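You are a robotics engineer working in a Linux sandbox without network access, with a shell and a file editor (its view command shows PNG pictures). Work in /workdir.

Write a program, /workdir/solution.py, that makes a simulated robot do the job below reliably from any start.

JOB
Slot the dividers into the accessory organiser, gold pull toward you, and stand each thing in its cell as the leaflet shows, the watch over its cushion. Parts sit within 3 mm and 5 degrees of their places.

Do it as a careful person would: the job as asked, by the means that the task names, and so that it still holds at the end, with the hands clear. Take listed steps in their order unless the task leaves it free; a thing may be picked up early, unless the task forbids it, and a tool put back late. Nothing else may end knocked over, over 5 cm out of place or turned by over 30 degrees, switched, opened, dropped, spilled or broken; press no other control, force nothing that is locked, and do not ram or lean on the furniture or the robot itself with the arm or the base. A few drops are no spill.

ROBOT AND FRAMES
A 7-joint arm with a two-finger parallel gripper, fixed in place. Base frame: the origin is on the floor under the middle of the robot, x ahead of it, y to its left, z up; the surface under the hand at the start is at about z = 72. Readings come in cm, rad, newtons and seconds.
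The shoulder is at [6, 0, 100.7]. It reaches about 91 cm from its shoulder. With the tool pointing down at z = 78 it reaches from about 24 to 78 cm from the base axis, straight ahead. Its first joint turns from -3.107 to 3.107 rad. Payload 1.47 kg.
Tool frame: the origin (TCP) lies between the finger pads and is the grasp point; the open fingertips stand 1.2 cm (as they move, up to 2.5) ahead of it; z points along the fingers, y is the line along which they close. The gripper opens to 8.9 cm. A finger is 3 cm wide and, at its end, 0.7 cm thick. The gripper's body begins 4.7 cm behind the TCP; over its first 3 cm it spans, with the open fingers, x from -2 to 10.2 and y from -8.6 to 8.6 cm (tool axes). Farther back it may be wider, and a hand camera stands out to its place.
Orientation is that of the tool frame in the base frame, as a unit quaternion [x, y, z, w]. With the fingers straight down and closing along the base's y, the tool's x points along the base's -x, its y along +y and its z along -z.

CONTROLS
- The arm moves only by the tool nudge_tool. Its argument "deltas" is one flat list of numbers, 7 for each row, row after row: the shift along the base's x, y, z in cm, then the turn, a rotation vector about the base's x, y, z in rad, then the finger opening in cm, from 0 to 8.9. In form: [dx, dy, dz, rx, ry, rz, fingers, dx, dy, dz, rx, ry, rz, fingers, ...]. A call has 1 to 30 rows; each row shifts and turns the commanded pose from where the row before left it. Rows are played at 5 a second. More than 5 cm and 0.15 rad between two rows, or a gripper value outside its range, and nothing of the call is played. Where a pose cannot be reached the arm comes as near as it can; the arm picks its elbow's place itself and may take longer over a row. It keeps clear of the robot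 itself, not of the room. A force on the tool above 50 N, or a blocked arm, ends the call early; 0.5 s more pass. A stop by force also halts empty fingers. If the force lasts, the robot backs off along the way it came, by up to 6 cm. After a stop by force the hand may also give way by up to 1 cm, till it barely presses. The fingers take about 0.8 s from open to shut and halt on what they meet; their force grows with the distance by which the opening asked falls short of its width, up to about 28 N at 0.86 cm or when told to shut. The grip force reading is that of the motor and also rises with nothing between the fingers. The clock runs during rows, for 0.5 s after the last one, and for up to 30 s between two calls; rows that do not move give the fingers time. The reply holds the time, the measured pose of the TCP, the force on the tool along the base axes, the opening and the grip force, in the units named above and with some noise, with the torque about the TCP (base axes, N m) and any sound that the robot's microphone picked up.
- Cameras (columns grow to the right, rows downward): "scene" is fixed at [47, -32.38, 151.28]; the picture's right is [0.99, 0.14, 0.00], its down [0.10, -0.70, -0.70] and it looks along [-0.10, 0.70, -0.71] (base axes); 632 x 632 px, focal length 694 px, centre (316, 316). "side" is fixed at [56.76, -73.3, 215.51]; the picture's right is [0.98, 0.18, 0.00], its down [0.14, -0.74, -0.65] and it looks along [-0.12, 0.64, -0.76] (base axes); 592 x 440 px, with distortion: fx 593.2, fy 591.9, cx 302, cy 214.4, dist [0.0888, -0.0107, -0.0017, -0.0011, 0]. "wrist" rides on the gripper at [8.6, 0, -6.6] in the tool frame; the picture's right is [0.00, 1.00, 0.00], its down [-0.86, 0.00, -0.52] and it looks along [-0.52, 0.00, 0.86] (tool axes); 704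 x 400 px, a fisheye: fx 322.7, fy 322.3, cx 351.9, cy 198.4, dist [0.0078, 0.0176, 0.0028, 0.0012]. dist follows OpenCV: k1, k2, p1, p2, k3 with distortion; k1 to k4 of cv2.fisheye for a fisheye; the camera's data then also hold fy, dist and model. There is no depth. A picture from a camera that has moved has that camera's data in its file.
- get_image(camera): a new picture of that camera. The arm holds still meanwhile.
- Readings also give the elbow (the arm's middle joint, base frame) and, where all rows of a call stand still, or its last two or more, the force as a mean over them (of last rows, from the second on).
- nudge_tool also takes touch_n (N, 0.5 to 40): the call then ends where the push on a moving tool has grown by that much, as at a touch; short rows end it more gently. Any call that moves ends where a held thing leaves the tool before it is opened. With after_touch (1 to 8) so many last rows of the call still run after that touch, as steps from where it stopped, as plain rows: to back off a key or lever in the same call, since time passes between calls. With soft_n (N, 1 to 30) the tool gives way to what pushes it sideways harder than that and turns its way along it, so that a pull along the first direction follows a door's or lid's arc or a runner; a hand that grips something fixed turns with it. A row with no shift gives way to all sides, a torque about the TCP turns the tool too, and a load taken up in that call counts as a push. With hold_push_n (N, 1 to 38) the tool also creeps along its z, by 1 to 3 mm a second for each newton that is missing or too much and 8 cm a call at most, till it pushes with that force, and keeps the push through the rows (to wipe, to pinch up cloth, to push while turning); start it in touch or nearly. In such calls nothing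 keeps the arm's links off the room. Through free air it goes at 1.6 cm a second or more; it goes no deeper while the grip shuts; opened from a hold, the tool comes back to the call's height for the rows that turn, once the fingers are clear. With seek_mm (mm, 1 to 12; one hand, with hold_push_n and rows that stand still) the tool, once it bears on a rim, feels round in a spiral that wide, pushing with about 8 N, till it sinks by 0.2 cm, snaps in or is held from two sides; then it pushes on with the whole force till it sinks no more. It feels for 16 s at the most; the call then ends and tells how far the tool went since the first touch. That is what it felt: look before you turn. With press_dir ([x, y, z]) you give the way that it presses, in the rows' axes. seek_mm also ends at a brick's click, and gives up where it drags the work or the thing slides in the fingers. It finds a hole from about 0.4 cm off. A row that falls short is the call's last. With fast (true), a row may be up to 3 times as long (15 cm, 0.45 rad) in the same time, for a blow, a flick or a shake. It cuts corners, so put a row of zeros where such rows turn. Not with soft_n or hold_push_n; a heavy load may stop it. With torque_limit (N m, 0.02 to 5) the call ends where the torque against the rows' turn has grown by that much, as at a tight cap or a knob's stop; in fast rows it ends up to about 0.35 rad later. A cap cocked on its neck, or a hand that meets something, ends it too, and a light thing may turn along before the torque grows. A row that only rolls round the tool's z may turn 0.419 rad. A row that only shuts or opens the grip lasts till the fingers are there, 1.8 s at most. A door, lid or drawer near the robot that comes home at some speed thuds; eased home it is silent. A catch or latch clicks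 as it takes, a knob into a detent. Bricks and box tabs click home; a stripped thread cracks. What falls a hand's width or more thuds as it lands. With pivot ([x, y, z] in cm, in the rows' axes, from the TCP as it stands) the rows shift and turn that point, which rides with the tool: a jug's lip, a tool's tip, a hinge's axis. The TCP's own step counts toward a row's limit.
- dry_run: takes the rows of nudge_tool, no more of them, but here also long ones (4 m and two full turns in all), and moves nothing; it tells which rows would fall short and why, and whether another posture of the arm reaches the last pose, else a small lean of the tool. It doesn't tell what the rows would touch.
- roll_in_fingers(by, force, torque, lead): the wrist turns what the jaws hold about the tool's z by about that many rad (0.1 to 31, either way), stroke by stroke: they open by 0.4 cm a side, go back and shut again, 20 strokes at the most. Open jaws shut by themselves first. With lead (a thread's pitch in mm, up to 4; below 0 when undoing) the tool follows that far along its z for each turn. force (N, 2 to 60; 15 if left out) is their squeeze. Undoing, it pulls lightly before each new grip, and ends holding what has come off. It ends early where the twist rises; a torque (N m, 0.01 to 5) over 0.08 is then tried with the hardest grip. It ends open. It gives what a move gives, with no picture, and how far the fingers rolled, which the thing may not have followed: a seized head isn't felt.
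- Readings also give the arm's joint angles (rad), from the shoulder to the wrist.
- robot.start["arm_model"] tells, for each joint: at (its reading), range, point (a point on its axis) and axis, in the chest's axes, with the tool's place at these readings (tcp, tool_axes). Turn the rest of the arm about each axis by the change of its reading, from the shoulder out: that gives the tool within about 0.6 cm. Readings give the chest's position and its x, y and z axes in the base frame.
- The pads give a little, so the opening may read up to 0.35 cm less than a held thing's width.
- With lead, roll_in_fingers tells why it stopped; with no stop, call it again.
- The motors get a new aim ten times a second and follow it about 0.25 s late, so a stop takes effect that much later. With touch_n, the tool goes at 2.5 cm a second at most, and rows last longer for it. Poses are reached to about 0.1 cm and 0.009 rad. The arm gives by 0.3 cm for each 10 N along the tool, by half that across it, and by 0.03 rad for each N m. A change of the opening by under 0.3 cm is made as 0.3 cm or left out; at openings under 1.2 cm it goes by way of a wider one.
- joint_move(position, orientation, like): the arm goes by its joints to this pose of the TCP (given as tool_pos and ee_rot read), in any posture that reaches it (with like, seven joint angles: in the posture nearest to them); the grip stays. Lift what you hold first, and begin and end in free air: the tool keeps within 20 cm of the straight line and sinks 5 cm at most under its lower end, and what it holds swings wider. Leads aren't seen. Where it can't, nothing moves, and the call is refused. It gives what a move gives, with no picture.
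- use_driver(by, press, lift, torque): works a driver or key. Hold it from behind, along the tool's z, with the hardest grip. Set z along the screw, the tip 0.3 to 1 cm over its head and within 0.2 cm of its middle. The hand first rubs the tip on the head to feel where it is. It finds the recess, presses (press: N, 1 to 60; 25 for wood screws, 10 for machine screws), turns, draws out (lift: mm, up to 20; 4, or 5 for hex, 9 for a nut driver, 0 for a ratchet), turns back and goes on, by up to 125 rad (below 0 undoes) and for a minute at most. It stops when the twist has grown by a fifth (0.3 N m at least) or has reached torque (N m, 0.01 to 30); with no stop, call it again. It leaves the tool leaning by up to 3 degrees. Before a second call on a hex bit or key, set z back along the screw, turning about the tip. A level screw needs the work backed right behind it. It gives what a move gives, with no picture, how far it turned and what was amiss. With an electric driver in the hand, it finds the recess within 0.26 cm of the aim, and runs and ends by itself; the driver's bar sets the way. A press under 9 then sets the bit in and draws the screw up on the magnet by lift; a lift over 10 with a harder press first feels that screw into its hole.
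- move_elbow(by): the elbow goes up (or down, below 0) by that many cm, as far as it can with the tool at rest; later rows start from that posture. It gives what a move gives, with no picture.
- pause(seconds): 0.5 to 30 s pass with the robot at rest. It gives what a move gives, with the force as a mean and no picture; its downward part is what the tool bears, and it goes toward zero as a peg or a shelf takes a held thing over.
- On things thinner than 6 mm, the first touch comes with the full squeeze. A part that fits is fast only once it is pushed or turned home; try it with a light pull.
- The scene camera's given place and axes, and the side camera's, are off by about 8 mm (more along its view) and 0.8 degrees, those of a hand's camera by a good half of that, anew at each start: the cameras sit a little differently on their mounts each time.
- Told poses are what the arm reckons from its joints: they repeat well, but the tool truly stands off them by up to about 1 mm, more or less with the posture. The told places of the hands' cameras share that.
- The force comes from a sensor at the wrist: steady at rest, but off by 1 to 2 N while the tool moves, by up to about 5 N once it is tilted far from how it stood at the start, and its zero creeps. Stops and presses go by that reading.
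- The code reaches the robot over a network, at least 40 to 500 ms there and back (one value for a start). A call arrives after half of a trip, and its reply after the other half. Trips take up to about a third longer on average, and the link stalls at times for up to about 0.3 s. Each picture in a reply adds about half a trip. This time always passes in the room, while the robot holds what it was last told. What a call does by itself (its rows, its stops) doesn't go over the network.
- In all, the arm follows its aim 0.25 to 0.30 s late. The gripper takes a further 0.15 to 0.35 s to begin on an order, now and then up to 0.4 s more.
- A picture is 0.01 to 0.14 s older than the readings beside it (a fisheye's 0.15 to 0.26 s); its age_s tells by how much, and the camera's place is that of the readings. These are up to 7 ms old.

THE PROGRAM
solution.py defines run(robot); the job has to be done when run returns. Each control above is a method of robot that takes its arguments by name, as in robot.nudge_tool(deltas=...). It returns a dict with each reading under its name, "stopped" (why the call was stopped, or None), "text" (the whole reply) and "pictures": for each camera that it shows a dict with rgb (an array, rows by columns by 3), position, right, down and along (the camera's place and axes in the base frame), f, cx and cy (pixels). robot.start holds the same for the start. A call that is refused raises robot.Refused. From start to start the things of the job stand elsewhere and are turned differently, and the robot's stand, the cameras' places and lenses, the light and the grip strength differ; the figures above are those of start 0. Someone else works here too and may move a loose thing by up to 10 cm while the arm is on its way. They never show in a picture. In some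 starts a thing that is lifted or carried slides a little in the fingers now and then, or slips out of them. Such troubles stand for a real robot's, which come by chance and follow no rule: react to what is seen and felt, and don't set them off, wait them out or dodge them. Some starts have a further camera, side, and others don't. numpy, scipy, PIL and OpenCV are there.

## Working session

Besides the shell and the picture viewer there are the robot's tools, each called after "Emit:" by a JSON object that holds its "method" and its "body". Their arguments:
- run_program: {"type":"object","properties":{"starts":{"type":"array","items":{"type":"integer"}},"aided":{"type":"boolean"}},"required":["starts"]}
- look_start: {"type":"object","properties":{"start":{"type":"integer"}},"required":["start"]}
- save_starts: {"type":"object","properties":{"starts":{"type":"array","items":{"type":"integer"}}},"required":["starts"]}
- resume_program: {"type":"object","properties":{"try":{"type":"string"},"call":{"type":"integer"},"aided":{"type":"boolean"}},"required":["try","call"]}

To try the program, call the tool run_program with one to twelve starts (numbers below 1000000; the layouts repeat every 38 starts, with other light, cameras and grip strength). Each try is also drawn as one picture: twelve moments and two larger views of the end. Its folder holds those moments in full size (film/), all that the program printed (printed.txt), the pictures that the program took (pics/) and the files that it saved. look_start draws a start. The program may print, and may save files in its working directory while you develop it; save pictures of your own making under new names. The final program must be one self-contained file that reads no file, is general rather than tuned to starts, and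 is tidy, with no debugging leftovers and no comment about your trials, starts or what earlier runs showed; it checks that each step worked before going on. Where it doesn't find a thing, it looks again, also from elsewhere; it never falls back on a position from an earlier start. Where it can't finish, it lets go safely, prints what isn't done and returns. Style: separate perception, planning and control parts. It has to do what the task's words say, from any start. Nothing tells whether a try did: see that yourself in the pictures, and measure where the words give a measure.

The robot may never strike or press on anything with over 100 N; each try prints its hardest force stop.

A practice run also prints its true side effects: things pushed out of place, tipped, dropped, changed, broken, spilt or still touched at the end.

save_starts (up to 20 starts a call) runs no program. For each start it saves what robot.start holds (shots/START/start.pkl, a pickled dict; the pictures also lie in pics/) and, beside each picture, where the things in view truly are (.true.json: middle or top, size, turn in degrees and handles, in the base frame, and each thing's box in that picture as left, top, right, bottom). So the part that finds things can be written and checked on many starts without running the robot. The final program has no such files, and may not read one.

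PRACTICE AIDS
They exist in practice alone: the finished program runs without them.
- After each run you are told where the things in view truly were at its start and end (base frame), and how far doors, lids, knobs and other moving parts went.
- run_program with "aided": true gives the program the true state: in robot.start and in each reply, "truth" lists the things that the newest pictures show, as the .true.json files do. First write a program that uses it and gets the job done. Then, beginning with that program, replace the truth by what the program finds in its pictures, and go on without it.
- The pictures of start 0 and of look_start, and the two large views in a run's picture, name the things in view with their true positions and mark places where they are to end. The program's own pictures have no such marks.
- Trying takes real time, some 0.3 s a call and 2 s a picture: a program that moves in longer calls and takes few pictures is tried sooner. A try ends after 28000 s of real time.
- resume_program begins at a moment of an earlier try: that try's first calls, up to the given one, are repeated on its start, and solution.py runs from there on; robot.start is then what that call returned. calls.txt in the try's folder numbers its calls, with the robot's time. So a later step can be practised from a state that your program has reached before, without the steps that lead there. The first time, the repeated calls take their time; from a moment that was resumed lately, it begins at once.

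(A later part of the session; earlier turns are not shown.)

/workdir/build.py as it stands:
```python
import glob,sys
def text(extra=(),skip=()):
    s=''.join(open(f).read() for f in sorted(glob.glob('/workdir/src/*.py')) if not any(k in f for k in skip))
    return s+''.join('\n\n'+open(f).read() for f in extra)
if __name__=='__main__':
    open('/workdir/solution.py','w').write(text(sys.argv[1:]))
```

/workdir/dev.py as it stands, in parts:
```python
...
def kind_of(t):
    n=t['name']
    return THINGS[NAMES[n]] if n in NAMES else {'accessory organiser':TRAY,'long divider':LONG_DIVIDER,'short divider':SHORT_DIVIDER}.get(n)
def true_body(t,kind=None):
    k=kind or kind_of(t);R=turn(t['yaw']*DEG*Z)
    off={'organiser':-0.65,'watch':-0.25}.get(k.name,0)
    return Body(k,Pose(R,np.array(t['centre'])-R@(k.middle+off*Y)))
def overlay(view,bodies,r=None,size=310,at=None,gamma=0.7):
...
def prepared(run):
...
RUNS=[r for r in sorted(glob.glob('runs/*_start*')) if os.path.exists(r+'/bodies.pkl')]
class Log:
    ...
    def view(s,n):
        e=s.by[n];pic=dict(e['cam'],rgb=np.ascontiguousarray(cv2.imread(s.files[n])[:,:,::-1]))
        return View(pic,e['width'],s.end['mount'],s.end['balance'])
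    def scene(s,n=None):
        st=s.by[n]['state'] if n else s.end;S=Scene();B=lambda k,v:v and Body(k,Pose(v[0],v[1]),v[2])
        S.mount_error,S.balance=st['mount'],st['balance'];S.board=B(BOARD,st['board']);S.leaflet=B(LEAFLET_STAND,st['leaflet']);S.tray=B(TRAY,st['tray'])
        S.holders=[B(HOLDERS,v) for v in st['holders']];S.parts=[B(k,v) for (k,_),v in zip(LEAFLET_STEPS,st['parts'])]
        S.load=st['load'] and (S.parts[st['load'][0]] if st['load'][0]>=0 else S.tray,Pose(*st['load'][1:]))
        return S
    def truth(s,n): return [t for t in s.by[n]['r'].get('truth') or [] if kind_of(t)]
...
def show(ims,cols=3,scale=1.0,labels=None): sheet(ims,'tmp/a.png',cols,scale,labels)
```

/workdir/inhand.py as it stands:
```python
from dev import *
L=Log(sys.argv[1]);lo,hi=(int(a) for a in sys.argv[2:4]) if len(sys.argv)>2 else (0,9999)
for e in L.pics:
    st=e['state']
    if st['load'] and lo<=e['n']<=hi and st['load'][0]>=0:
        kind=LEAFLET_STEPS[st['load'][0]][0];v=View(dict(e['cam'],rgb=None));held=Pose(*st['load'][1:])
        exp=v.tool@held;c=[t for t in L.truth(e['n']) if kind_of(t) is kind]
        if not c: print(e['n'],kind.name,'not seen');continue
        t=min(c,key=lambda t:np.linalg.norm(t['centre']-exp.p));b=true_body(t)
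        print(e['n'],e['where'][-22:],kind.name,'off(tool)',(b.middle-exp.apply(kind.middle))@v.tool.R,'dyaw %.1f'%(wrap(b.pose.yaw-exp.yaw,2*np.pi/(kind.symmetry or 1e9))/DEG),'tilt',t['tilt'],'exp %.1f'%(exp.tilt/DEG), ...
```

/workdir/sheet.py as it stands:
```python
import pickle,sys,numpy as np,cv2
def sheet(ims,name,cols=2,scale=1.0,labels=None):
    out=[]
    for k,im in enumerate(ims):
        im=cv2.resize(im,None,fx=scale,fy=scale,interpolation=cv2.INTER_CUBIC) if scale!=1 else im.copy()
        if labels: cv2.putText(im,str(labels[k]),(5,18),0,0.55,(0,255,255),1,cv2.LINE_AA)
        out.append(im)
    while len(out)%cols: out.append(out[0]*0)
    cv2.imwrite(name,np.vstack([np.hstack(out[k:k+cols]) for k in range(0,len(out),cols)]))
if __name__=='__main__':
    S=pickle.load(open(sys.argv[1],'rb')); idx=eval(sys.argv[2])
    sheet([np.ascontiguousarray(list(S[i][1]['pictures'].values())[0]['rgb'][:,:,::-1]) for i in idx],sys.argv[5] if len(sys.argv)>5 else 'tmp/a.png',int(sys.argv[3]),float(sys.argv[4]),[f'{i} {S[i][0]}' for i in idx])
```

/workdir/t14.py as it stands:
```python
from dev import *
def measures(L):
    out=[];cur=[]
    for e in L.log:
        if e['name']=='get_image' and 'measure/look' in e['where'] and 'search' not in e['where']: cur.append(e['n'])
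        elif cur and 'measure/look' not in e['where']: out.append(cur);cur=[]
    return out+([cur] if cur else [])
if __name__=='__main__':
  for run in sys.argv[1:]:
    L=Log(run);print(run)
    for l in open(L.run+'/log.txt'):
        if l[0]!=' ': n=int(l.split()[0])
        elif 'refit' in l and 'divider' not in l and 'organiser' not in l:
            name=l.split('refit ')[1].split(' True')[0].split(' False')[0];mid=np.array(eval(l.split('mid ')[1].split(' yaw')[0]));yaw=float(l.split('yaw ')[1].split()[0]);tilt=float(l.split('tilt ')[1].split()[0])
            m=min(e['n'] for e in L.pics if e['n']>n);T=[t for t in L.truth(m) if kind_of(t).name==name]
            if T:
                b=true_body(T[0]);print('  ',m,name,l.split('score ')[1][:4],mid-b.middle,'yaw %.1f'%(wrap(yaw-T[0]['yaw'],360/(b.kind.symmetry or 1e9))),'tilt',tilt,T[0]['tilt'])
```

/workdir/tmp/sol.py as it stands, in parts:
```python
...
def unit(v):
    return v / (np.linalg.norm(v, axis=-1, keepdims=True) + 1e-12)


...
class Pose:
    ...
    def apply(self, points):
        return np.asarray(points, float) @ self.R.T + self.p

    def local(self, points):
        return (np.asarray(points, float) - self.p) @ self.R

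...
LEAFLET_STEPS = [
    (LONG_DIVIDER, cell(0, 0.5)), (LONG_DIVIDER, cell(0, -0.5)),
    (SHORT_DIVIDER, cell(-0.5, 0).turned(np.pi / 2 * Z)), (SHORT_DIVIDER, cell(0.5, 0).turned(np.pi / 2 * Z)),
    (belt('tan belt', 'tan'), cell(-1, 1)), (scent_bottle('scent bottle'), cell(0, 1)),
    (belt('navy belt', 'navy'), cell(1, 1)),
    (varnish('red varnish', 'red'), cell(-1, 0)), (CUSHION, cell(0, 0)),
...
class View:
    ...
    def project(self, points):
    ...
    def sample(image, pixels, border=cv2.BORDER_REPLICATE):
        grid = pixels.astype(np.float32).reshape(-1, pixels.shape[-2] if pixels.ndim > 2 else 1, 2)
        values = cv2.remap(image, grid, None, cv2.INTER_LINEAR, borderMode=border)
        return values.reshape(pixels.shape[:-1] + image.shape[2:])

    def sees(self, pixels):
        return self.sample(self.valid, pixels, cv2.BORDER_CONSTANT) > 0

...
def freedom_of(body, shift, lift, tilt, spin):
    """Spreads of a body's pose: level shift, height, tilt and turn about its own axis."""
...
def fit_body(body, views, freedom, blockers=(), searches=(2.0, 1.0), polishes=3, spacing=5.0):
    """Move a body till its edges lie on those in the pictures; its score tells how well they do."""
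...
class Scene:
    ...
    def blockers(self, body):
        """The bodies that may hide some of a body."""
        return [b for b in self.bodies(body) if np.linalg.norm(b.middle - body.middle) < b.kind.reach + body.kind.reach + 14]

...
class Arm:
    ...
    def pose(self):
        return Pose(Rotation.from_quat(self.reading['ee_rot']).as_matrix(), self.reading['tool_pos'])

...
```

```bash
cd /workdir && grep -E "slot_in|in_place [0-3] " runs/012_start3/log.txt | sed 's/do_step.carry_out.//; s/stopped in row \([0-9]*\).*/STOP\1/' | cut -c1-150 | head -70
```

```text
    # in_place 0 False off [-27.96, -1.15, -1.24] angle 0.3 (0.0s)
72 146s slot_in/go rows 5 p 28.14 49.48 81.28 F -0.1 -0.5 -0.2 M 0.07 0.00 0.00 w 0.40 g 25 
73 147s slot_in/go rows 1 p 28.15 49.50 81.31 F -0.1 -0.6 -0.1 M 0.08 0.02 0.01 w 0.40 g 26 
74 148s slot_in/go rows 4 p 28.25 49.52 81.22 F -0.2 -0.5 -0.1 M 0.07 -0.02 0.02 w 0.40 g 25 
76 152s slot_in/feel rows 13 p 28.17 49.48 79.92 F -0.3 -0.6 -0.3 M 0.08 -0.03 0.00 w 0.40 g 26 
77 158s slot_in/feel rows 26 p 28.21 49.48 77.81 F -0.4 -1.0 0.4 M 0.06 0.02 0.01 w 0.40 g 26 STOP25
    # in_place 0 True off [0.08, 0.13, 0.16] angle 0.9 (0.0s)
    # in_place 1 False off [-28.06, -7.98, -1.26] angle 0.7 (0.0s)
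104 203s slot_in/go rows 5 p 23.77 45.11 81.32 F -0.3 -0.5 -0.3 M 0.08 -0.03 0.01 w 0.40 g 26 
105 204s slot_in/go rows 1 p 23.78 45.12 81.35 F -0.2 -0.4 -0.4 M 0.06 -0.01 0.01 w 0.40 g 26 
106 206s slot_in/go rows 4 p 23.90 45.15 81.23 F -0.1 -0.6 -0.4 M 0.08 -0.02 0.02 w 0.40 g 26 
108 209s slot_in/feel rows 13 p 23.87 45.12 80.59 F -0.5 -0.6 0.1 M 0.02 -0.07 -0.02 w 0.40 g 26 STOP10
109 210s slot_in/go rows 4 p 23.87 45.12 80.59 F -0.5 -0.9 -0.4 M 0.04 -0.05 -0.03 w 0.40 g 26 
111 212s slot_in/go rows 2 p 23.86 45.16 81.22 F -0.4 -0.4 -0.5 M 0.05 -0.04 0.01 w 0.40 g 26 
112 213s slot_in/go rows 4 p 23.86 45.06 81.22 F -0.4 -0.4 -0.4 M 0.06 -0.05 -0.01 w 0.40 g 26 
114 217s slot_in/feel rows 13 p 23.88 45.05 79.94 F -0.6 -0.5 -0.4 M 0.03 -0.03 0.05 w 0.40 g 26 
115 222s slot_in/feel rows 26 p 23.89 45.00 77.82 F -0.7 -0.8 0.6 M 0.02 -0.08 0.00 w 0.40 g 26 STOP25
    # in_place 1 True off [0.08, 0.06, 0.07] angle 1.2 (0.0s)
    # in_place 2 False off [-4.58, 24.47, -1.25] angle 89.7 (0.0s)
140 264s slot_in/go rows 5 p 23.57 49.85 81.33 F 0.1 -0.4 -0.4 M 0.04 0.00 0.00 w 0.40 g 26 
141 265s slot_in/go rows 1 p 23.57 49.85 81.36 F -0.1 -0.3 -0.5 M 0.03 -0.02 0.00 w 0.40 g 26 
142 266s slot_in/go rows 4 p 23.59 49.84 81.25 F 0.0 -0.2 -0.5 M 0.03 0.00 0.01 w 0.40 g 26 
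144 270s slot_in/feel rows 14 p 23.54 49.84 79.91 F -0.1 -0.1 -0.3 M 0.00 0.00 0.01 w 0.40 g 26 
145 276s slot_in/feel rows 26 p 23.53 49.82 77.74 F 0.0 -0.6 0.6 M -0.05 0.10 0.03 w 0.40 g 26 STOP25
    # in_place 2 True off [0.05, 0.04, 0.04] angle 0.3 (0.0s)
    # in_place 3 False off [8.42, 31.41, -1.18] angle 89.7 (0.0s)
170 315s slot_in/go rows 5 p 28.79 45.12 81.51 F -0.3 0.0 -0.5 M 0.01 -0.03 0.02 w 0.40 g 26 
171 316s slot_in/go rows 1 p 28.79 45.13 81.53 F -0.1 0.0 -0.5 M 0.00 0.00 0.02 w 0.40 g 26 
172 318s slot_in/go rows 4 p 28.79 45.13 81.44 F -0.1 0.1 -0.5 M 0.00 -0.01 0.02 w 0.40 g 25 
174 321s slot_in/feel rows 14 p 28.75 45.11 80.94 F -0.1 0.0 -0.6 M 0.00 0.00 0.02 w 0.40 g 26 STOP9
175 322s slot_in/go rows 4 p 28.72 45.11 80.90 F -1.1 -0.9 1.3 M 0.07 -0.07 0.02 w 0.40 g 26 
177 324s slot_in/go rows 2 p 28.75 45.07 81.43 F -0.4 0.2 -0.6 M -0.01 -0.04 0.02 w 0.40 g 26 
178 325s slot_in/go rows 4 p 28.85 45.17 81.42 F -0.3 0.0 -0.7 M 0.00 -0.03 0.01 w 0.40 g 27 
180 329s slot_in/feel rows 14 p 28.88 45.26 80.35 F -0.4 0.1 -0.8 M -0.01 -0.03 0.04 w 0.40 g 26 STOP14
181 331s slot_in/go rows 4 p 28.83 45.26 80.25 F -0.7 -0.4 0.4 M 0.05 -0.09 0.02 w 0.40 g 26 
183 332s slot_in/go rows 3 p 28.81 45.21 81.42 F -0.4 -0.1 -0.7 M 0.00 -0.03 0.02 w 0.40 g 26 
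184 334s slot_in/go rows 4 p 28.71 45.12 81.55 F 1.2 2.0 -0.5 M 0.09 -0.10 -0.02 w 0.40 g 26 
186 336s slot_in/feel rows 14 p 28.68 45.10 81.00 F 0.5 1.1 -0.2 M 0.00 -0.01 0.01 w 0.40 g 27 STOP8
187 338s slot_in/go rows 4 p 28.65 45.11 81.03 F 1.3 1.7 0.6 M 0.01 -0.03 0.01 w 0.40 g 26 
189 339s slot_in/go rows 1 p 28.63 45.01 81.39 F -0.4 0.1 -0.7 M -0.02 -0.04 0.02 w 0.40 g 26 
190 341s slot_in/go rows 4 p 28.80 44.99 81.46 F -0.5 0.1 -0.4 M -0.01 -0.05 0.02 w 0.40 g 26 
192 345s slot_in/feel rows 14 p 28.82 45.00 80.29 F -0.9 -0.4 0.6 M 0.03 -0.11 0.02 w 0.40 g 26 STOP14
193 347s slot_in/go rows 4 p 28.82 45.01 80.26 F -1.0 -0.8 1.8 M 0.13 -0.16 0.01 w 0.40 g 26 
195 348s slot_in/go rows 3 p 28.77 44.99 81.44 F -0.4 -0.1 -0.6 M 0.02 -0.05 0.02 w 0.40 g 26 
196 350s slot_in/go rows 4 p 28.65 45.21 81.42 F -0.4 -0.1 -0.2 M -0.01 -0.04 0.03 w 0.40 g 26 
198 352s slot_in/feel rows 13 p 28.69 45.20 81.32 F -0.3 0.0 -0.5 M 0.01 -0.04 0.02 w 0.40 g 26 STOP5
199 353s slot_in/go rows 4 p 28.64 45.19 81.30 F 0.8 -0.2 1.5 M -0.07 0.00 0.06 w 0.40 g 26 
201 354s slot_in/go rows 1 p 28.61 45.29 81.39 F -0.4 -0.5 -0.4 M 0.08 -0.04 0.01 w 0.40 g 26 
202 356s slot_in/go rows 4 p 28.91 45.10 81.45 F -0.4 0.0 -0.6 M -0.02 -0.03 0.02 w 0.40 g 26 
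204 360s slot_in/feel rows 14 p 28.91 45.16 80.25 F -1.5 -1.3 2.3 M 0.12 -0.19 0.00 w 0.40 g 26 
205 362s slot_in/feel rows 27 p 28.90 45.14 80.11 F -1.1 -0.9 1.2 M 0.02 -0.12 0.01 w 0.40 g 26 STOP5
206 363s slot_in/go rows 4 p 28.91 45.16 80.09 F -0.7 -0.6 1.9 M 0.08 -0.14 0.01 w 0.40 g 26 
208 365s slot_in/go rows 3 p 28.88 45.14 81.36 F -0.5 0.1 -0.5 M 0.00 -0.04 0.03 w 0.40 g 26 
209 366s slot_in/go rows 4 p 28.83 44.93 81.45 F -0.2 0.1 -0.7 M -0.02 -0.01 0.01 w 0.40 g 26 
211 370s slot_in/feel rows 13 p 28.79 44.96 80.16 F 0.0 0.7 -0.1 M -0.05 -0.02 0.03 w 0.40 g 26 
212 372s slot_in/feel rows 26 p 28.81 44.97 80.05 F -0.2 -0.1 0.4 M 0.04 -0.07 0.01 w 0.40 g 26 STOP5
213 373s slot_in/go rows 4 p 28.81 44.97 80.05 F -0.7 -0.6 2.1 M 0.00 -0.05 0.01 w 0.40 g 26 
215 375s slot_in/go rows 3 p 28.72 44.91 81.38 F -0.3 0.0 -0.8 M 0.00 -0.01 0.01 w 0.40 g 26 
216 376s slot_in/go rows 4 p 28.72 45.29 81.39 F 0.7 -1.0 -0.2 M -0.04 -0.08 0.07 w 0.40 g 26 
218 379s slot_in/feel rows 13 p 28.73 45.28 80.85 F 0.2 -0.3 0.3 M -0.03 -0.07 0.06 w 0.40 g 26 STOP8
219 380s slot_in/go rows 4 p 28.68 45.24 80.84 F 0.9 -1.2 2.2 M -0.03 -0.13 0.08 w 0.40 g 26 
221 382s slot_in/go rows 2 p 28.70 45.28 81.43 F 0.4 -0.9 -0.8 M -0.07 -0.08 0.06 w 0.40 g 26 
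222 384s slot_in/go rows 4 p 28.56 45.17 81.44 F 1.6 -0.7 -0.3 M -0.06 -0.12 0.09 w 0.40 g 26 
224 386s slot_in/feel rows 13 p 28.54 45.14 80.79 F 0.2 -0.5 -0.4 M -0.05 -0.07 0.05 w 0.40 g 26 STOP9
225 388s slot_in/go rows 4 p 28.55 45.18 80.78 F 1.0 -2.1 1.5 M -0.13 -0.10 0.09 w 0.40 g 26 
```

```bash
cd /workdir && for r in 012_start0 012_start9; do grep -E "slot_in|in_place [0-3] " runs/$r/log.txt | sed 's/do_step.carry_out.//; s/stopped in row \([0-9]*\).*/STOP\1/' | cut -c1-150 | head -60; done; grep -m1 -o "stopped in row.*" runs/012_start9/log.txt
```

```text
    # in_place 0 False off [-25.94, -14.1, -1.23] angle 0.5 (0.0s)
75 167s slot_in/go rows 5 p 33.47 50.64 81.34 F 0.6 -0.2 -0.2 M 0.02 0.09 0.00 w 0.41 g 26 
76 168s slot_in/go rows 1 p 33.47 50.65 81.36 F 0.5 -0.1 -0.3 M 0.01 0.07 0.00 w 0.41 g 26 
77 169s slot_in/go rows 4 p 33.50 50.63 81.26 F 0.7 -0.1 -0.3 M 0.01 0.10 -0.01 w 0.41 g 26 
79 174s slot_in/feel rows 14 p 33.53 50.62 79.98 F 0.8 0.1 0.2 M 0.03 0.07 -0.03 w 0.41 g 26 
80 180s slot_in/feel rows 27 p 33.56 50.64 77.74 F 0.2 0.1 0.2 M -0.08 0.00 -0.01 w 0.41 g 26 STOP27
    # in_place 0 True off [-0.06, 0.04, 0.09] angle 0.5 (0.0s)
    # in_place 1 False off [-26.0, 5.09, -1.27] angle 0.4 (0.0s)
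105 224s slot_in/go rows 6 p 29.11 46.16 81.26 F 0.5 -0.5 -0.2 M 0.07 0.06 0.00 w 0.41 g 26 
106 226s slot_in/go rows 1 p 29.11 46.17 81.29 F 0.5 -0.5 -0.3 M 0.08 0.07 0.00 w 0.41 g 26 
107 227s slot_in/go rows 4 p 29.11 46.17 81.28 F 0.5 -0.4 -0.1 M 0.06 0.07 0.00 w 0.41 g 26 
109 231s slot_in/feel rows 14 p 29.18 46.22 80.00 F 0.4 0.1 0.2 M -0.01 0.06 0.00 w 0.41 g 26 
110 237s slot_in/feel rows 27 p 29.21 46.23 77.81 F 0.0 -0.4 -0.1 M 0.06 0.00 0.01 w 0.41 g 26 STOP26
    # in_place 1 True off [0.07, 0.05, 0.07] angle 0.8 (0.0s)
    # in_place 2 False off [-4.46, 22.47, -1.2] angle 89.9 (0.0s)
137 286s slot_in/go rows 5 p 28.85 50.90 81.24 F 0.7 0.1 0.1 M -0.02 0.10 0.00 w 0.41 g 26 
138 286s slot_in/go rows 1 p 28.86 50.91 81.27 F 0.5 0.1 0.1 M -0.02 0.07 0.01 w 0.41 g 26 
139 288s slot_in/go rows 4 p 28.86 50.91 81.26 F 0.7 0.0 0.1 M -0.01 0.09 0.00 w 0.41 g 26 
141 292s slot_in/feel rows 14 p 28.87 50.93 79.99 F 0.5 -0.4 0.3 M 0.04 0.06 0.02 w 0.41 g 26 
142 296s slot_in/feel rows 27 p 28.89 50.94 78.95 F 0.5 -0.4 0.1 M 0.05 0.06 0.00 w 0.41 g 26 STOP14
143 298s slot_in/go rows 4 p 28.84 50.91 78.88 F 0.6 -0.6 0.2 M 0.04 0.06 0.01 w 0.41 g 26 
145 300s slot_in/go rows 5 p 28.85 50.92 81.30 F 0.4 -0.4 -0.1 M 0.05 0.05 0.00 w 0.41 g 26 
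146 302s slot_in/go rows 4 p 28.94 50.90 81.24 F 0.4 0.0 -0.1 M 0.00 0.05 0.00 w 0.41 g 26 
148 306s slot_in/feel rows 14 p 28.94 50.97 79.95 F 1.1 0.0 0.2 M -0.01 0.16 0.00 w 0.41 g 26 
149 312s slot_in/feel rows 27 p 28.91 50.95 77.71 F 0.8 -0.6 0.7 M 0.07 0.10 -0.01 w 0.41 g 26 STOP26
    # in_place 2 True off [0.1, 0.01, 0.06] angle 0.2 (0.0s)
    # in_place 3 False off [8.57, 29.47, -1.22] angle 90.0 (0.0s)
174 356s slot_in/go rows 6 p 33.99 46.21 81.46 F 0.5 -0.4 0.5 M 0.06 0.05 -0.01 w 0.41 g 26 
175 357s slot_in/go rows 1 p 33.99 46.21 81.50 F 0.6 -0.5 0.4 M 0.08 0.06 -0.03 w 0.41 g 26 
176 359s slot_in/go rows 4 p 34.00 46.20 81.38 F 0.8 -0.2 0.4 M 0.03 0.10 -0.02 w 0.41 g 26 
178 363s slot_in/feel rows 13 p 34.02 46.14 80.13 F 0.6 -0.3 0.2 M 0.04 0.07 -0.01 w 0.41 g 26 
179 369s slot_in/feel rows 27 p 34.02 46.17 77.96 F 0.4 -0.6 1.2 M 0.02 0.08 -0.01 w 0.41 g 26 STOP25
    # in_place 3 True off [0.04, 0.02, 0.09] angle 0.6 (0.0s)
    # in_place 0 False off [-25.97, -1.11, -1.25] angle 0.5 (0.0s)
78 143s slot_in/go rows 5 p 49.60 7.11 81.45 F -0.1 0.2 0.1 M -0.04 -0.01 0.01 w 0.40 g 21 
79 144s slot_in/go rows 1 p 49.60 7.11 81.45 F 0.1 0.2 0.2 M -0.03 0.00 0.01 w 0.40 g 22 
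80 145s slot_in/go rows 4 p 49.58 7.12 81.34 F -0.1 0.2 -0.1 M -0.03 -0.02 0.00 w 0.40 g 21 
82 149s slot_in/feel rows 13 p 49.57 7.13 80.09 F 0.1 -0.3 0.2 M 0.05 -0.06 0.03 w 0.40 g 22 
83 154s slot_in/feel rows 27 p 49.62 7.11 77.96 F -0.3 0.0 0.0 M 0.01 -0.06 0.02 w 0.40 g 22 STOP25
    # in_place 0 True off [0.02, 0.03, 0.07] angle 0.4 (0.0s)
    # in_place 1 False off [-25.97, -7.96, -1.26] angle 0.1 (0.0s)
110 195s slot_in/go rows 5 p 43.41 7.10 81.46 F 0.1 -0.2 0.1 M 0.03 0.01 0.00 w 0.40 g 22 
111 196s slot_in/go rows 1 p 43.43 7.10 81.50 F 0.1 -0.2 0.2 M 0.03 0.01 0.01 w 0.40 g 22 
112 197s slot_in/go rows 4 p 43.37 7.16 81.37 F 0.3 0.1 0.2 M -0.01 0.04 0.01 w 0.40 g 22 
114 201s slot_in/feel rows 14 p 43.41 7.13 80.11 F 0.2 -0.2 0.0 M 0.03 0.01 0.00 w 0.40 g 22 
115 206s slot_in/feel rows 27 p 43.42 7.12 78.00 F -0.2 0.2 0.7 M -0.12 0.01 -0.01 w 0.40 g 22 STOP24
    # in_place 1 True off [0.0, -0.01, 0.07] angle 0.6 (0.0s)
    # in_place 2 False off [-4.54, 22.49, -1.19] angle 89.9 (0.0s)
144 250s slot_in/go rows 5 p 46.56 10.62 81.43 F -0.1 -0.4 -0.3 M 0.06 -0.02 0.00 w 0.40 g 22 
145 251s slot_in/go rows 1 p 46.56 10.62 81.45 F -0.1 -0.4 0.0 M 0.06 -0.02 0.00 w 0.40 g 22 
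146 252s slot_in/go rows 4 p 46.56 10.59 81.33 F -0.1 0.0 -0.2 M -0.01 -0.03 0.00 w 0.40 g 22 
148 256s slot_in/feel rows 13 p 46.52 10.63 80.07 F 0.0 0.1 0.0 M -0.01 -0.01 0.00 w 0.40 g 22 
149 261s slot_in/feel rows 27 p 46.52 10.59 78.03 F 0.0 0.0 0.5 M 0.01 -0.05 0.01 w 0.40 g 21 STOP23
    # in_place 2 True off [-0.03, 0.04, 0.09] angle 0.1 (0.0s)
    # in_place 3 False off [8.45, 29.51, -1.25] angle 89.8 (0.0s)
176 300s slot_in/go rows 5 p 46.45 3.55 81.41 F -0.2 0.0 0.1 M 0.00 -0.03 0.00 w 0.40 g 22 
177 301s slot_in/go rows 1 p 46.47 3.54 81.44 F -0.1 -0.1 0.1 M 0.02 -0.02 0.00 w 0.40 g 22 
178 302s slot_in/go rows 4 p 46.46 3.54 81.33 F -0.1 -0.3 -0.1 M 0.03 -0.03 0.01 w 0.40 g 22 
180 306s slot_in/feel rows 13 p 46.49 3.56 80.06 F -0.1 -0.5 -0.2 M 0.05 -0.03 0.02 w 0.40 g 22 
181 311s slot_in/feel rows 27 p 46.55 3.61 77.91 F -0.2 0.0 0.5 M -0.01 -0.03 0.02 w 0.40 g 22 STOP24
    # in_place 3 True off [0.05, 0.07, 0.12] angle 0.3 (0.0s)
stopped in row 8: the force on the tool changed by as much as was asked; the commanded pose now lies on the row's line, as far along as the tool got
```

```bash
cd /workdir && python3 t14.py 012_start0 012_start9 2>&1 | grep -E "belt|watch|start"; python3 inhand.py 012_start0 | grep -v divider; python3 inhand.py 012_start9 | grep -v divider | head -8
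```

```text
012_start0
   192 tan belt 1.30 [-0.08 -0.05  0.09] yaw 0.0 tilt 0.0 0
   215 tan belt 1.07 [-0.07 -0.06  0.05] yaw -5.4 tilt 0.0 0
   236 tan belt 1.07 [-0.07 -0.05  0.06] yaw -1.5 tilt 0.0 0
   257 tan belt 1.02 [-0.05 -0.03  0.05] yaw -1.2 tilt 0.0 0
   286 navy belt 1.09 [-0.04 -0.05  0.02] yaw -0.5 tilt 0.0 0
   307 navy belt 0.94 [ 0.   -0.03  0.06] yaw -1.8 tilt 0.0 0
   342 watch cushion 1.16 [-0.13 -0.04  0.09] yaw 0.0 tilt 0.0 0
   365 watch cushion 0.97 [-0.09  0.    0.05] yaw -0.0 tilt 0.0 0
   481 watch 0.82 [-0.16 -0.06 -0.04] yaw -0.3 tilt 0.0 0
   504 watch 0.98 [-0.08  0.    0.05] yaw -1.3 tilt 0.0 0
012_start9
   198 tan belt 1.15 [-0.01  0.03  0.12] yaw 3.4 tilt 0.0 0
   221 tan belt 1.15 [-0.01  0.12  0.23] yaw 6.0 tilt 0.0 0
   252 navy belt 1.18 [-0.01  0.05  0.08] yaw 0.4 tilt 0.0 0
   275 navy belt 1.18 [ 1.33 -1.54 -2.91] yaw 9.2 tilt 0.0 0
   311 navy belt 1.13 [0.   0.05 0.19] yaw 0.0 tilt 0.0 0
   332 navy belt 0.97 [0.01 0.05 0.2 ] yaw -1.0 tilt 0.0 0
   365 watch cushion 0.95 [ 0.02 -0.03  0.16] yaw 0.0 tilt 0.0 0
   388 watch cushion 0.87 [0.02 0.08 0.17] yaw 0.0 tilt 0.0 0
   502 watch 0.99 [0.02 0.08 0.17] yaw -0.1 tilt 0.0 0
   525 watch 0.96 [-0.03  0.08  0.17] yaw -0.9 tilt 0.0 0
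199 do_step/carry_out/view tan belt off(tool) [ 0.11 -0.14 -0.01] dyaw -0.1 tilt 0 exp 0.3 w 4.96
203 do_step/carry_out/view tan belt off(tool) [ 0.16  0.03 -0.05] dyaw 0.2 tilt 1 exp 0.4 w 4.96
222 do_step/carry_out/view tan belt off(tool) [ 0.06 -0.08  0.01] dyaw 6.3 tilt 0 exp 0.2 w 4.91
226 do_step/carry_out/view tan belt off(tool) [ 0.05 -0.18  0.01] dyaw 6.1 tilt 0 exp 0.1 w 4.91
243 do_step/carry_out/view tan belt off(tool) [-0.08  0.05  0.03] dyaw 1.2 tilt 0 exp 0.0 w 4.96
247 do_step/carry_out/view tan belt off(tool) [-0.04  0.05 -0.04] dyaw 0.9 tilt 0 exp 0.0 w 4.96
268 do_step/carry_out/view scent bottle off(tool) [ 0.25 -0.03 -0.16] dyaw -0.3 tilt 0 exp 0.2 w 3.81
272 do_step/carry_out/view scent bottle off(tool) [ 0.16  0.02 -0.14] dyaw 0.4 tilt 1 exp 0.4 w 3.81
293 do_step/carry_out/view navy belt off(tool) [0.2  0.08 0.1 ] dyaw 0.3 tilt 0 exp 0.3 w 4.96
297 do_step/carry_out/view navy belt off(tool) [0.15 0.   0.09] dyaw -0.0 tilt 0 exp 0.3 w 4.96
320 do_step/carry_out/view red varnish off(tool) [ 0.12 -0.05 -0.12] dyaw -0.0 tilt 0 exp 0.1 w 1.6
324 do_step/carry_out/view red varnish off(tool) [ 0.12 -0.04 -0.12] dyaw -0.0 tilt 1 exp 0.2 w 1.6
349 do_step/carry_out/view watch cushion off(tool) [ 0.19 -0.03  0.05] dyaw 0.0 tilt 0 exp 0.2 w 3.32
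353 do_step/carry_out/view watch cushion off(tool) [ 0.1  -0.03  0.09] dyaw -0.0 tilt 0 exp 0.2 w 3.32
376 do_step/carry_out/view white varnish off(tool) [ 0.16 -0.01 -0.03] dyaw 0.0 tilt 0 exp 0.0 w 1.6
380 do_step/carry_out/view white varnish off(tool) [ 0.18 -0.01 -0.08] dyaw -0.0 tilt 0 exp 0.2 w 1.6
403 do_step/carry_out/view purple ring case off(tool) [ 0.23  0.03 -0.18] dyaw 0.3 tilt 18 exp 18.7 w 4.0
407 do_step/carry_out/view purple ring case off(tool) [ 0.27 -0.   -0.05] dyaw -0.1 tilt 2 exp 0.2 w 4.0
432 do_step/carry_out/view balm pot off(tool) [0.11 0.05 0.01] dyaw -0.0 tilt 21 exp 19.9 w 4.64
436 do_step/carry_out/view balm pot off(tool) [ 0.1  -0.04  0.02] dyaw 0.0 tilt 1 exp 0.1 w 4.64
459 do_step/carry_out/view teal ring case off(tool) [-0.1   0.05 -0.02] dyaw -0.5 tilt 12 exp 11.1 w 4.0
463 do_step/carry_out/view teal ring case off(tool) [-0.09 -0.06  0.05] dyaw 0.0 tilt 1 exp 0.2 w 4.0
488 do_step/carry_out/view watch off(tool) [ 0.08  0.04 -0.02] dyaw 0.4 tilt 0 exp 0.1 w 4.88
492 do_step/carry_out/view watch off(tool) [ 0.15  0.07 -0.06] dyaw 0.7 tilt 1 exp 0.4 w 4.88
205 do_step/carry_out/view tan belt off(tool) [ 0.12 -0.05  0.09] dyaw -3.5 tilt 0 exp 0.1 w 4.95
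209 do_step/carry_out/view tan belt off(tool) [0.12 0.01 0.05] dyaw -4.0 tilt 0 exp 0.0 w 4.95
234 do_step/carry_out/view scent bottle off(tool) [ 0.04 -0.    0.13] dyaw 0.3 tilt 0 exp 0.3 w 3.8
238 do_step/carry_out/view scent bottle off(tool) [0.09 0.05 0.08] dyaw -0.2 tilt 0 exp 0.2 w 3.8
259 do_step/carry_out/view navy belt off(tool) [ 0.04 -0.08 -0.  ] dyaw -0.5 tilt 0 exp 0.2 w 4.95
263 do_step/carry_out/view navy belt off(tool) [ 0.    0.05 -0.02] dyaw -0.9 tilt 0 exp 0.3 w 4.95
318 do_step/carry_out/view navy belt off(tool) [-0.04  0.01  0.24] dyaw -0.4 tilt 0 exp 0.2 w 4.95
322 do_step/carry_out/view navy belt off(tool) [0.01 0.01 0.29] dyaw -0.2 tilt 0 exp 0.1 w 4.95
```

```bash
cd /workdir && cat > v2.py <<'E'
from dev import *
ims=[]
for run,ns,step in (('012_start0',(189,191,212,214),4),('012_start9',(195,197,218,220),4),('012_start9',(250,252,330,332),6)):
    L=Log(run)
    for n in ns:
        n=min((e['n'] for e in L.pics if e['n']>=n))
        v=L.view(n);T=[t for t in L.truth(n) if kind_of(t) is LEAFLET_STEPS[step][0]]
        b=true_body(T[0]);print(run,n,L.by[n]['where'],T[0]['yaw'],T[0]['centre'])
        ims.append(overlay(v,[],75,330,at=b.middle))
show(ims,4)
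E
python3 v2.py
```

```text
012_start0 190 do_step/measure/look/view -124.0 [48.7, 22.6, 74.9]
012_start0 192 do_step/measure/look/view -124.0 [48.7, 22.6, 74.9]
012_start0 213 do_step/measure/look/view -45.0 [30.8, 57.9, 76.2]
012_start0 215 do_step/measure/look/view -45.0 [30.8, 57.9, 76.2]
012_start9 198 do_step/measure/look/view -147.0 [33.7, -33.5, 74.9]
012_start9 198 do_step/measure/look/view -147.0 [33.7, -33.5, 74.9]
012_start9 219 do_step/measure/look/view -94.0 [52.8, 14.0, 76.2]
012_start9 221 do_step/measure/look/view -94.0 [52.8, 14.0, 76.2]
012_start9 250 do_step/measure/look/view 136.0 [33.4, -14.2, 74.9]
012_start9 252 do_step/measure/look/view 136.0 [33.4, -14.2, 74.9]
012_start9 330 do_step/measure/look/view -90.0 [52.7, 0.2, 76.2]
012_start9 332 do_step/measure/look/view -90.0 [52.7, 0.2, 76.2]
```

View /workdir/tmp/a.png

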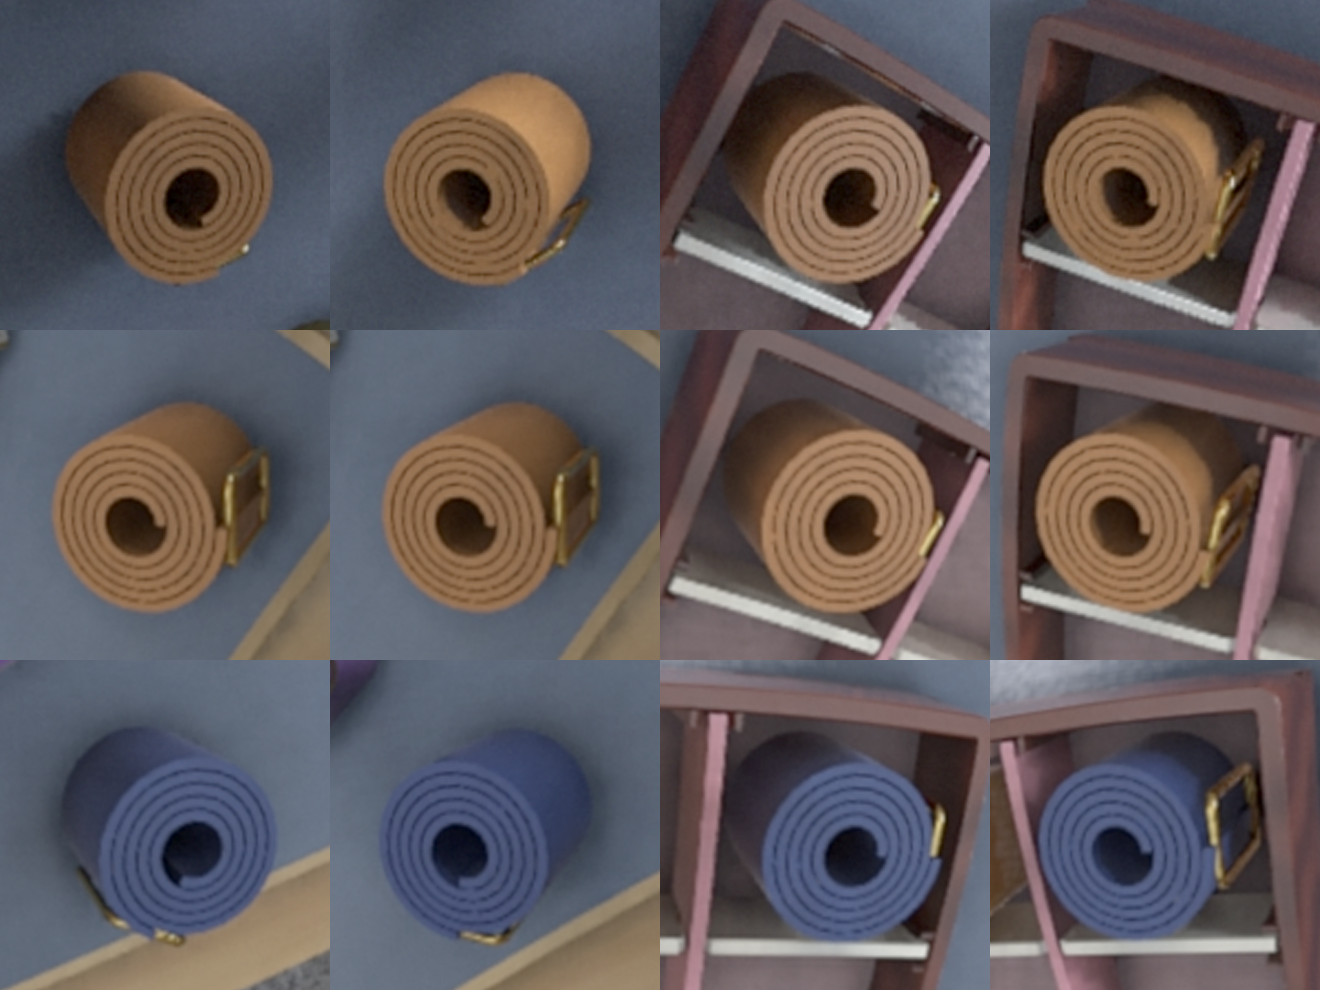

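```bash
cd /workdir && cat > v2.py <<'E'
from dev import *
ims=[]
for run,ns,step in (('012_start0',(190,192),4),('012_start0',(213,215),4),('012_start9',(196,198),4),('012_start9',(219,221),4),('012_start9',(250,252),6),('012_start9',(330,332),6)):
    L=Log(run);V=[L.view(n) for n in ns]
    T=[t for t in L.truth(ns[0]) if kind_of(t) is LEAFLET_STEPS[step][0]]
    b=true_body(T[0]);b=fit_body(b,V,freedom_of(b,0.1,0.1,0,0),(),(1.0,),3,3.0)
    for v in V: ims.append(overlay(v,[b],65,400,at=b.middle))
show(ims,4)
E
python3 v2.py
```

```text
Traceback (most recent call last):
  File "/workdir/v2.py", line 4, in <module>
    L=Log(run);V=[L.view(n) for n in ns]
                  ~~~~~~^^^
  File "/workdir/dev.py", line 75, in view
    e=s.by[n];pic=dict(e['cam'],rgb=np.ascontiguousarray(cv2.imread(s.files[n])[:,:,::-1]))
                       ~^^^^^^^
KeyError: 'cam'
```

View /workdir/tmp/a.png

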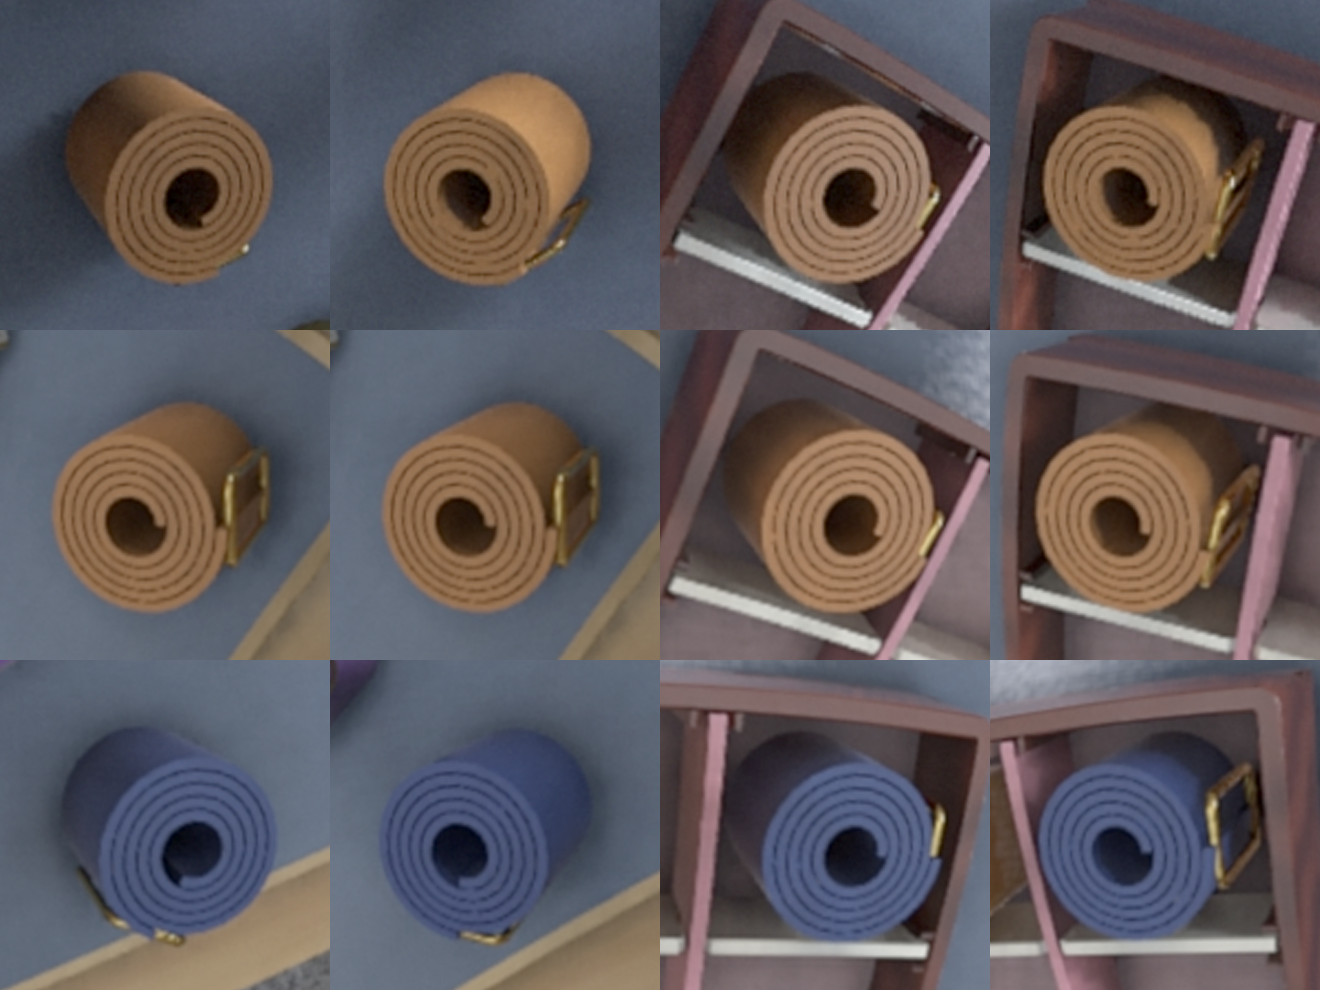

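```bash
cd /workdir && cat > belts.py <<'E'
from dev import *
from t14 import measures
def cases(runs,steps=(4,6)):
    for run in runs:
        L=Log(run)
        for ns in measures(L):
            V=[L.view(n) for n in ns];S=L.scene(ns[-1])
            for step in steps:
                T=[t for t in L.truth(ns[-1]) if kind_of(t) is LEAFLET_STEPS[step][0] and t['tilt']<2]
                if T and S.parts[step]:
                    b=true_body(T[0])
                    if all(np.linalg.norm(v.eye-b.middle)<21.5 for v in V) and np.linalg.norm(b.middle-S.parts[step].middle)<1: yield run,ns,V,b,S.blockers(S.parts[step])
E
cat > v2.py <<'E'
from belts import *
ims=[]
for run,ns,V,b,bl in cases(['012_start0','012_start9']):
    b=fit_body(b,V,freedom_of(b,0.1,0.1,0,0),bl,(1.0,),3,3.0);print(run,ns,b.kind.name)
    for v in V: ims.append(overlay(v,[b],60,330,at=b.middle))
show(ims[:4]+ims[8:20],4)
E
python3 v2.py
```

```text
012_start0 [213, 215] tan belt
012_start0 [234, 236] tan belt
012_start9 [309, 311] navy belt
```

View /workdir/tmp/a.png

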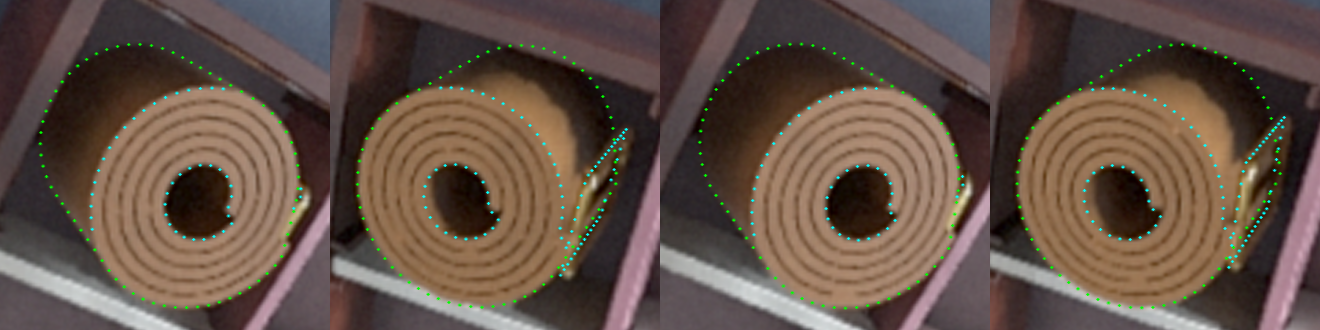

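```bash
cd /workdir && cat > belts.py <<'E'
from dev import *
from t14 import measures
def cases(runs,steps=(4,6)):
    for run in runs:
        L=Log(run)
        for ns in measures(L):
            S=L.scene(ns[-1]);V=None
            for step in steps:
                T=[t for t in L.truth(ns[-1]) if kind_of(t) is LEAFLET_STEPS[step][0] and t['tilt']<2]
                if T and S.parts[step]:
                    b=true_body(T[0]);V=V or [L.view(n) for n in ns]
                    if all(np.linalg.norm(v.eye-b.middle)<24 for v in V) and np.linalg.norm(b.middle-S.parts[step].middle)<1: yield run,ns,V,b,S.blockers(S.parts[step])
E
cat > v2.py <<'E'
from belts import *
data=[]
for run,ns,V,b,bl in cases(['012_start0','012_start9','011_start0']):
    b=fit_body(b,V,freedom_of(b,0.1,0.1,0,0),bl,(1.0,),3,3.0);data+=[(v,b,bl) for v in V]
for run in RUNS:
    st,V,cloud,truth,B=prepared(run)
    for b in truth:
        if 'belt' in b.kind.name and b.pose.tilt<0.02:
            bl=[o for o in truth if o is not b];b=fit_body(b,V,freedom_of(b,0.1,0.1,0,0),bl,(1.0,),3,3.0)
            data+=[(v,b,bl) for v in V if np.linalg.norm(v.eye-b.middle)<42]
print(len(data))
ims=[]
ys=np.arange(-2,2,0.02);zs=np.arange(4.5,-0.5,-0.02)
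for name in ('navy','tan'):
  for x in (2.2,2.3,2.4,2.5,2.6):
    P=np.stack(np.meshgrid(x,ys,zs,indexing='ij'),-1)[0].transpose(1,0,2);A=0;W=0
    for v,b,bl in data:
        d=unit(b.pose.local(v.eye)-(2.3,0,2))
        if name in b.kind.name and d[0]>0.25:
            w=(20/np.linalg.norm(v.eye-b.middle))**3;uv=v.project(b.pose.apply(P))
            if v.sees(uv).all(): A=A+w*v.sample(v.rgb.astype('f4'),uv);W+=w
    im=(A/W)[:,:,::-1].clip(0,255).astype('u1').copy()
    for y in (-1,0,1): im[-6:,int((y+2)/0.02)]=255;im[:6,int((y+2)/0.02)]=255
    for z in range(5): im[int((4.5-z)/0.02),:6]=255;im[int((4.5-z)/0.02),-6:]=255
    ims.append(im)
# top faces
g=np.arange(-3,3,0.024);P=np.stack(np.meshgrid(g,-g,4.0),-1)[:,:,0]
for name in ('navy','tan'):
    A=0;W=0
    for v,b,bl in data:
        if name in b.kind.name and np.linalg.norm(v.eye-b.middle)<24:
            uv=v.project(b.pose.apply(P))
            if v.sees(uv).all(): A=A+v.sample(v.rgb.astype('f4'),uv);W+=1
    ims.append(cv2.resize((A/W)[:,:,::-1].clip(0,255).astype('u1'),(500,500),interpolation=cv2.INTER_CUBIC))
top=np.hstack(ims[10:]);cv2.imwrite('tmp/a.png',np.vstack([np.hstack(ims[:5]),np.hstack(ims[5:10]),top]))
E
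python3 v2.py
```

```text
129
```

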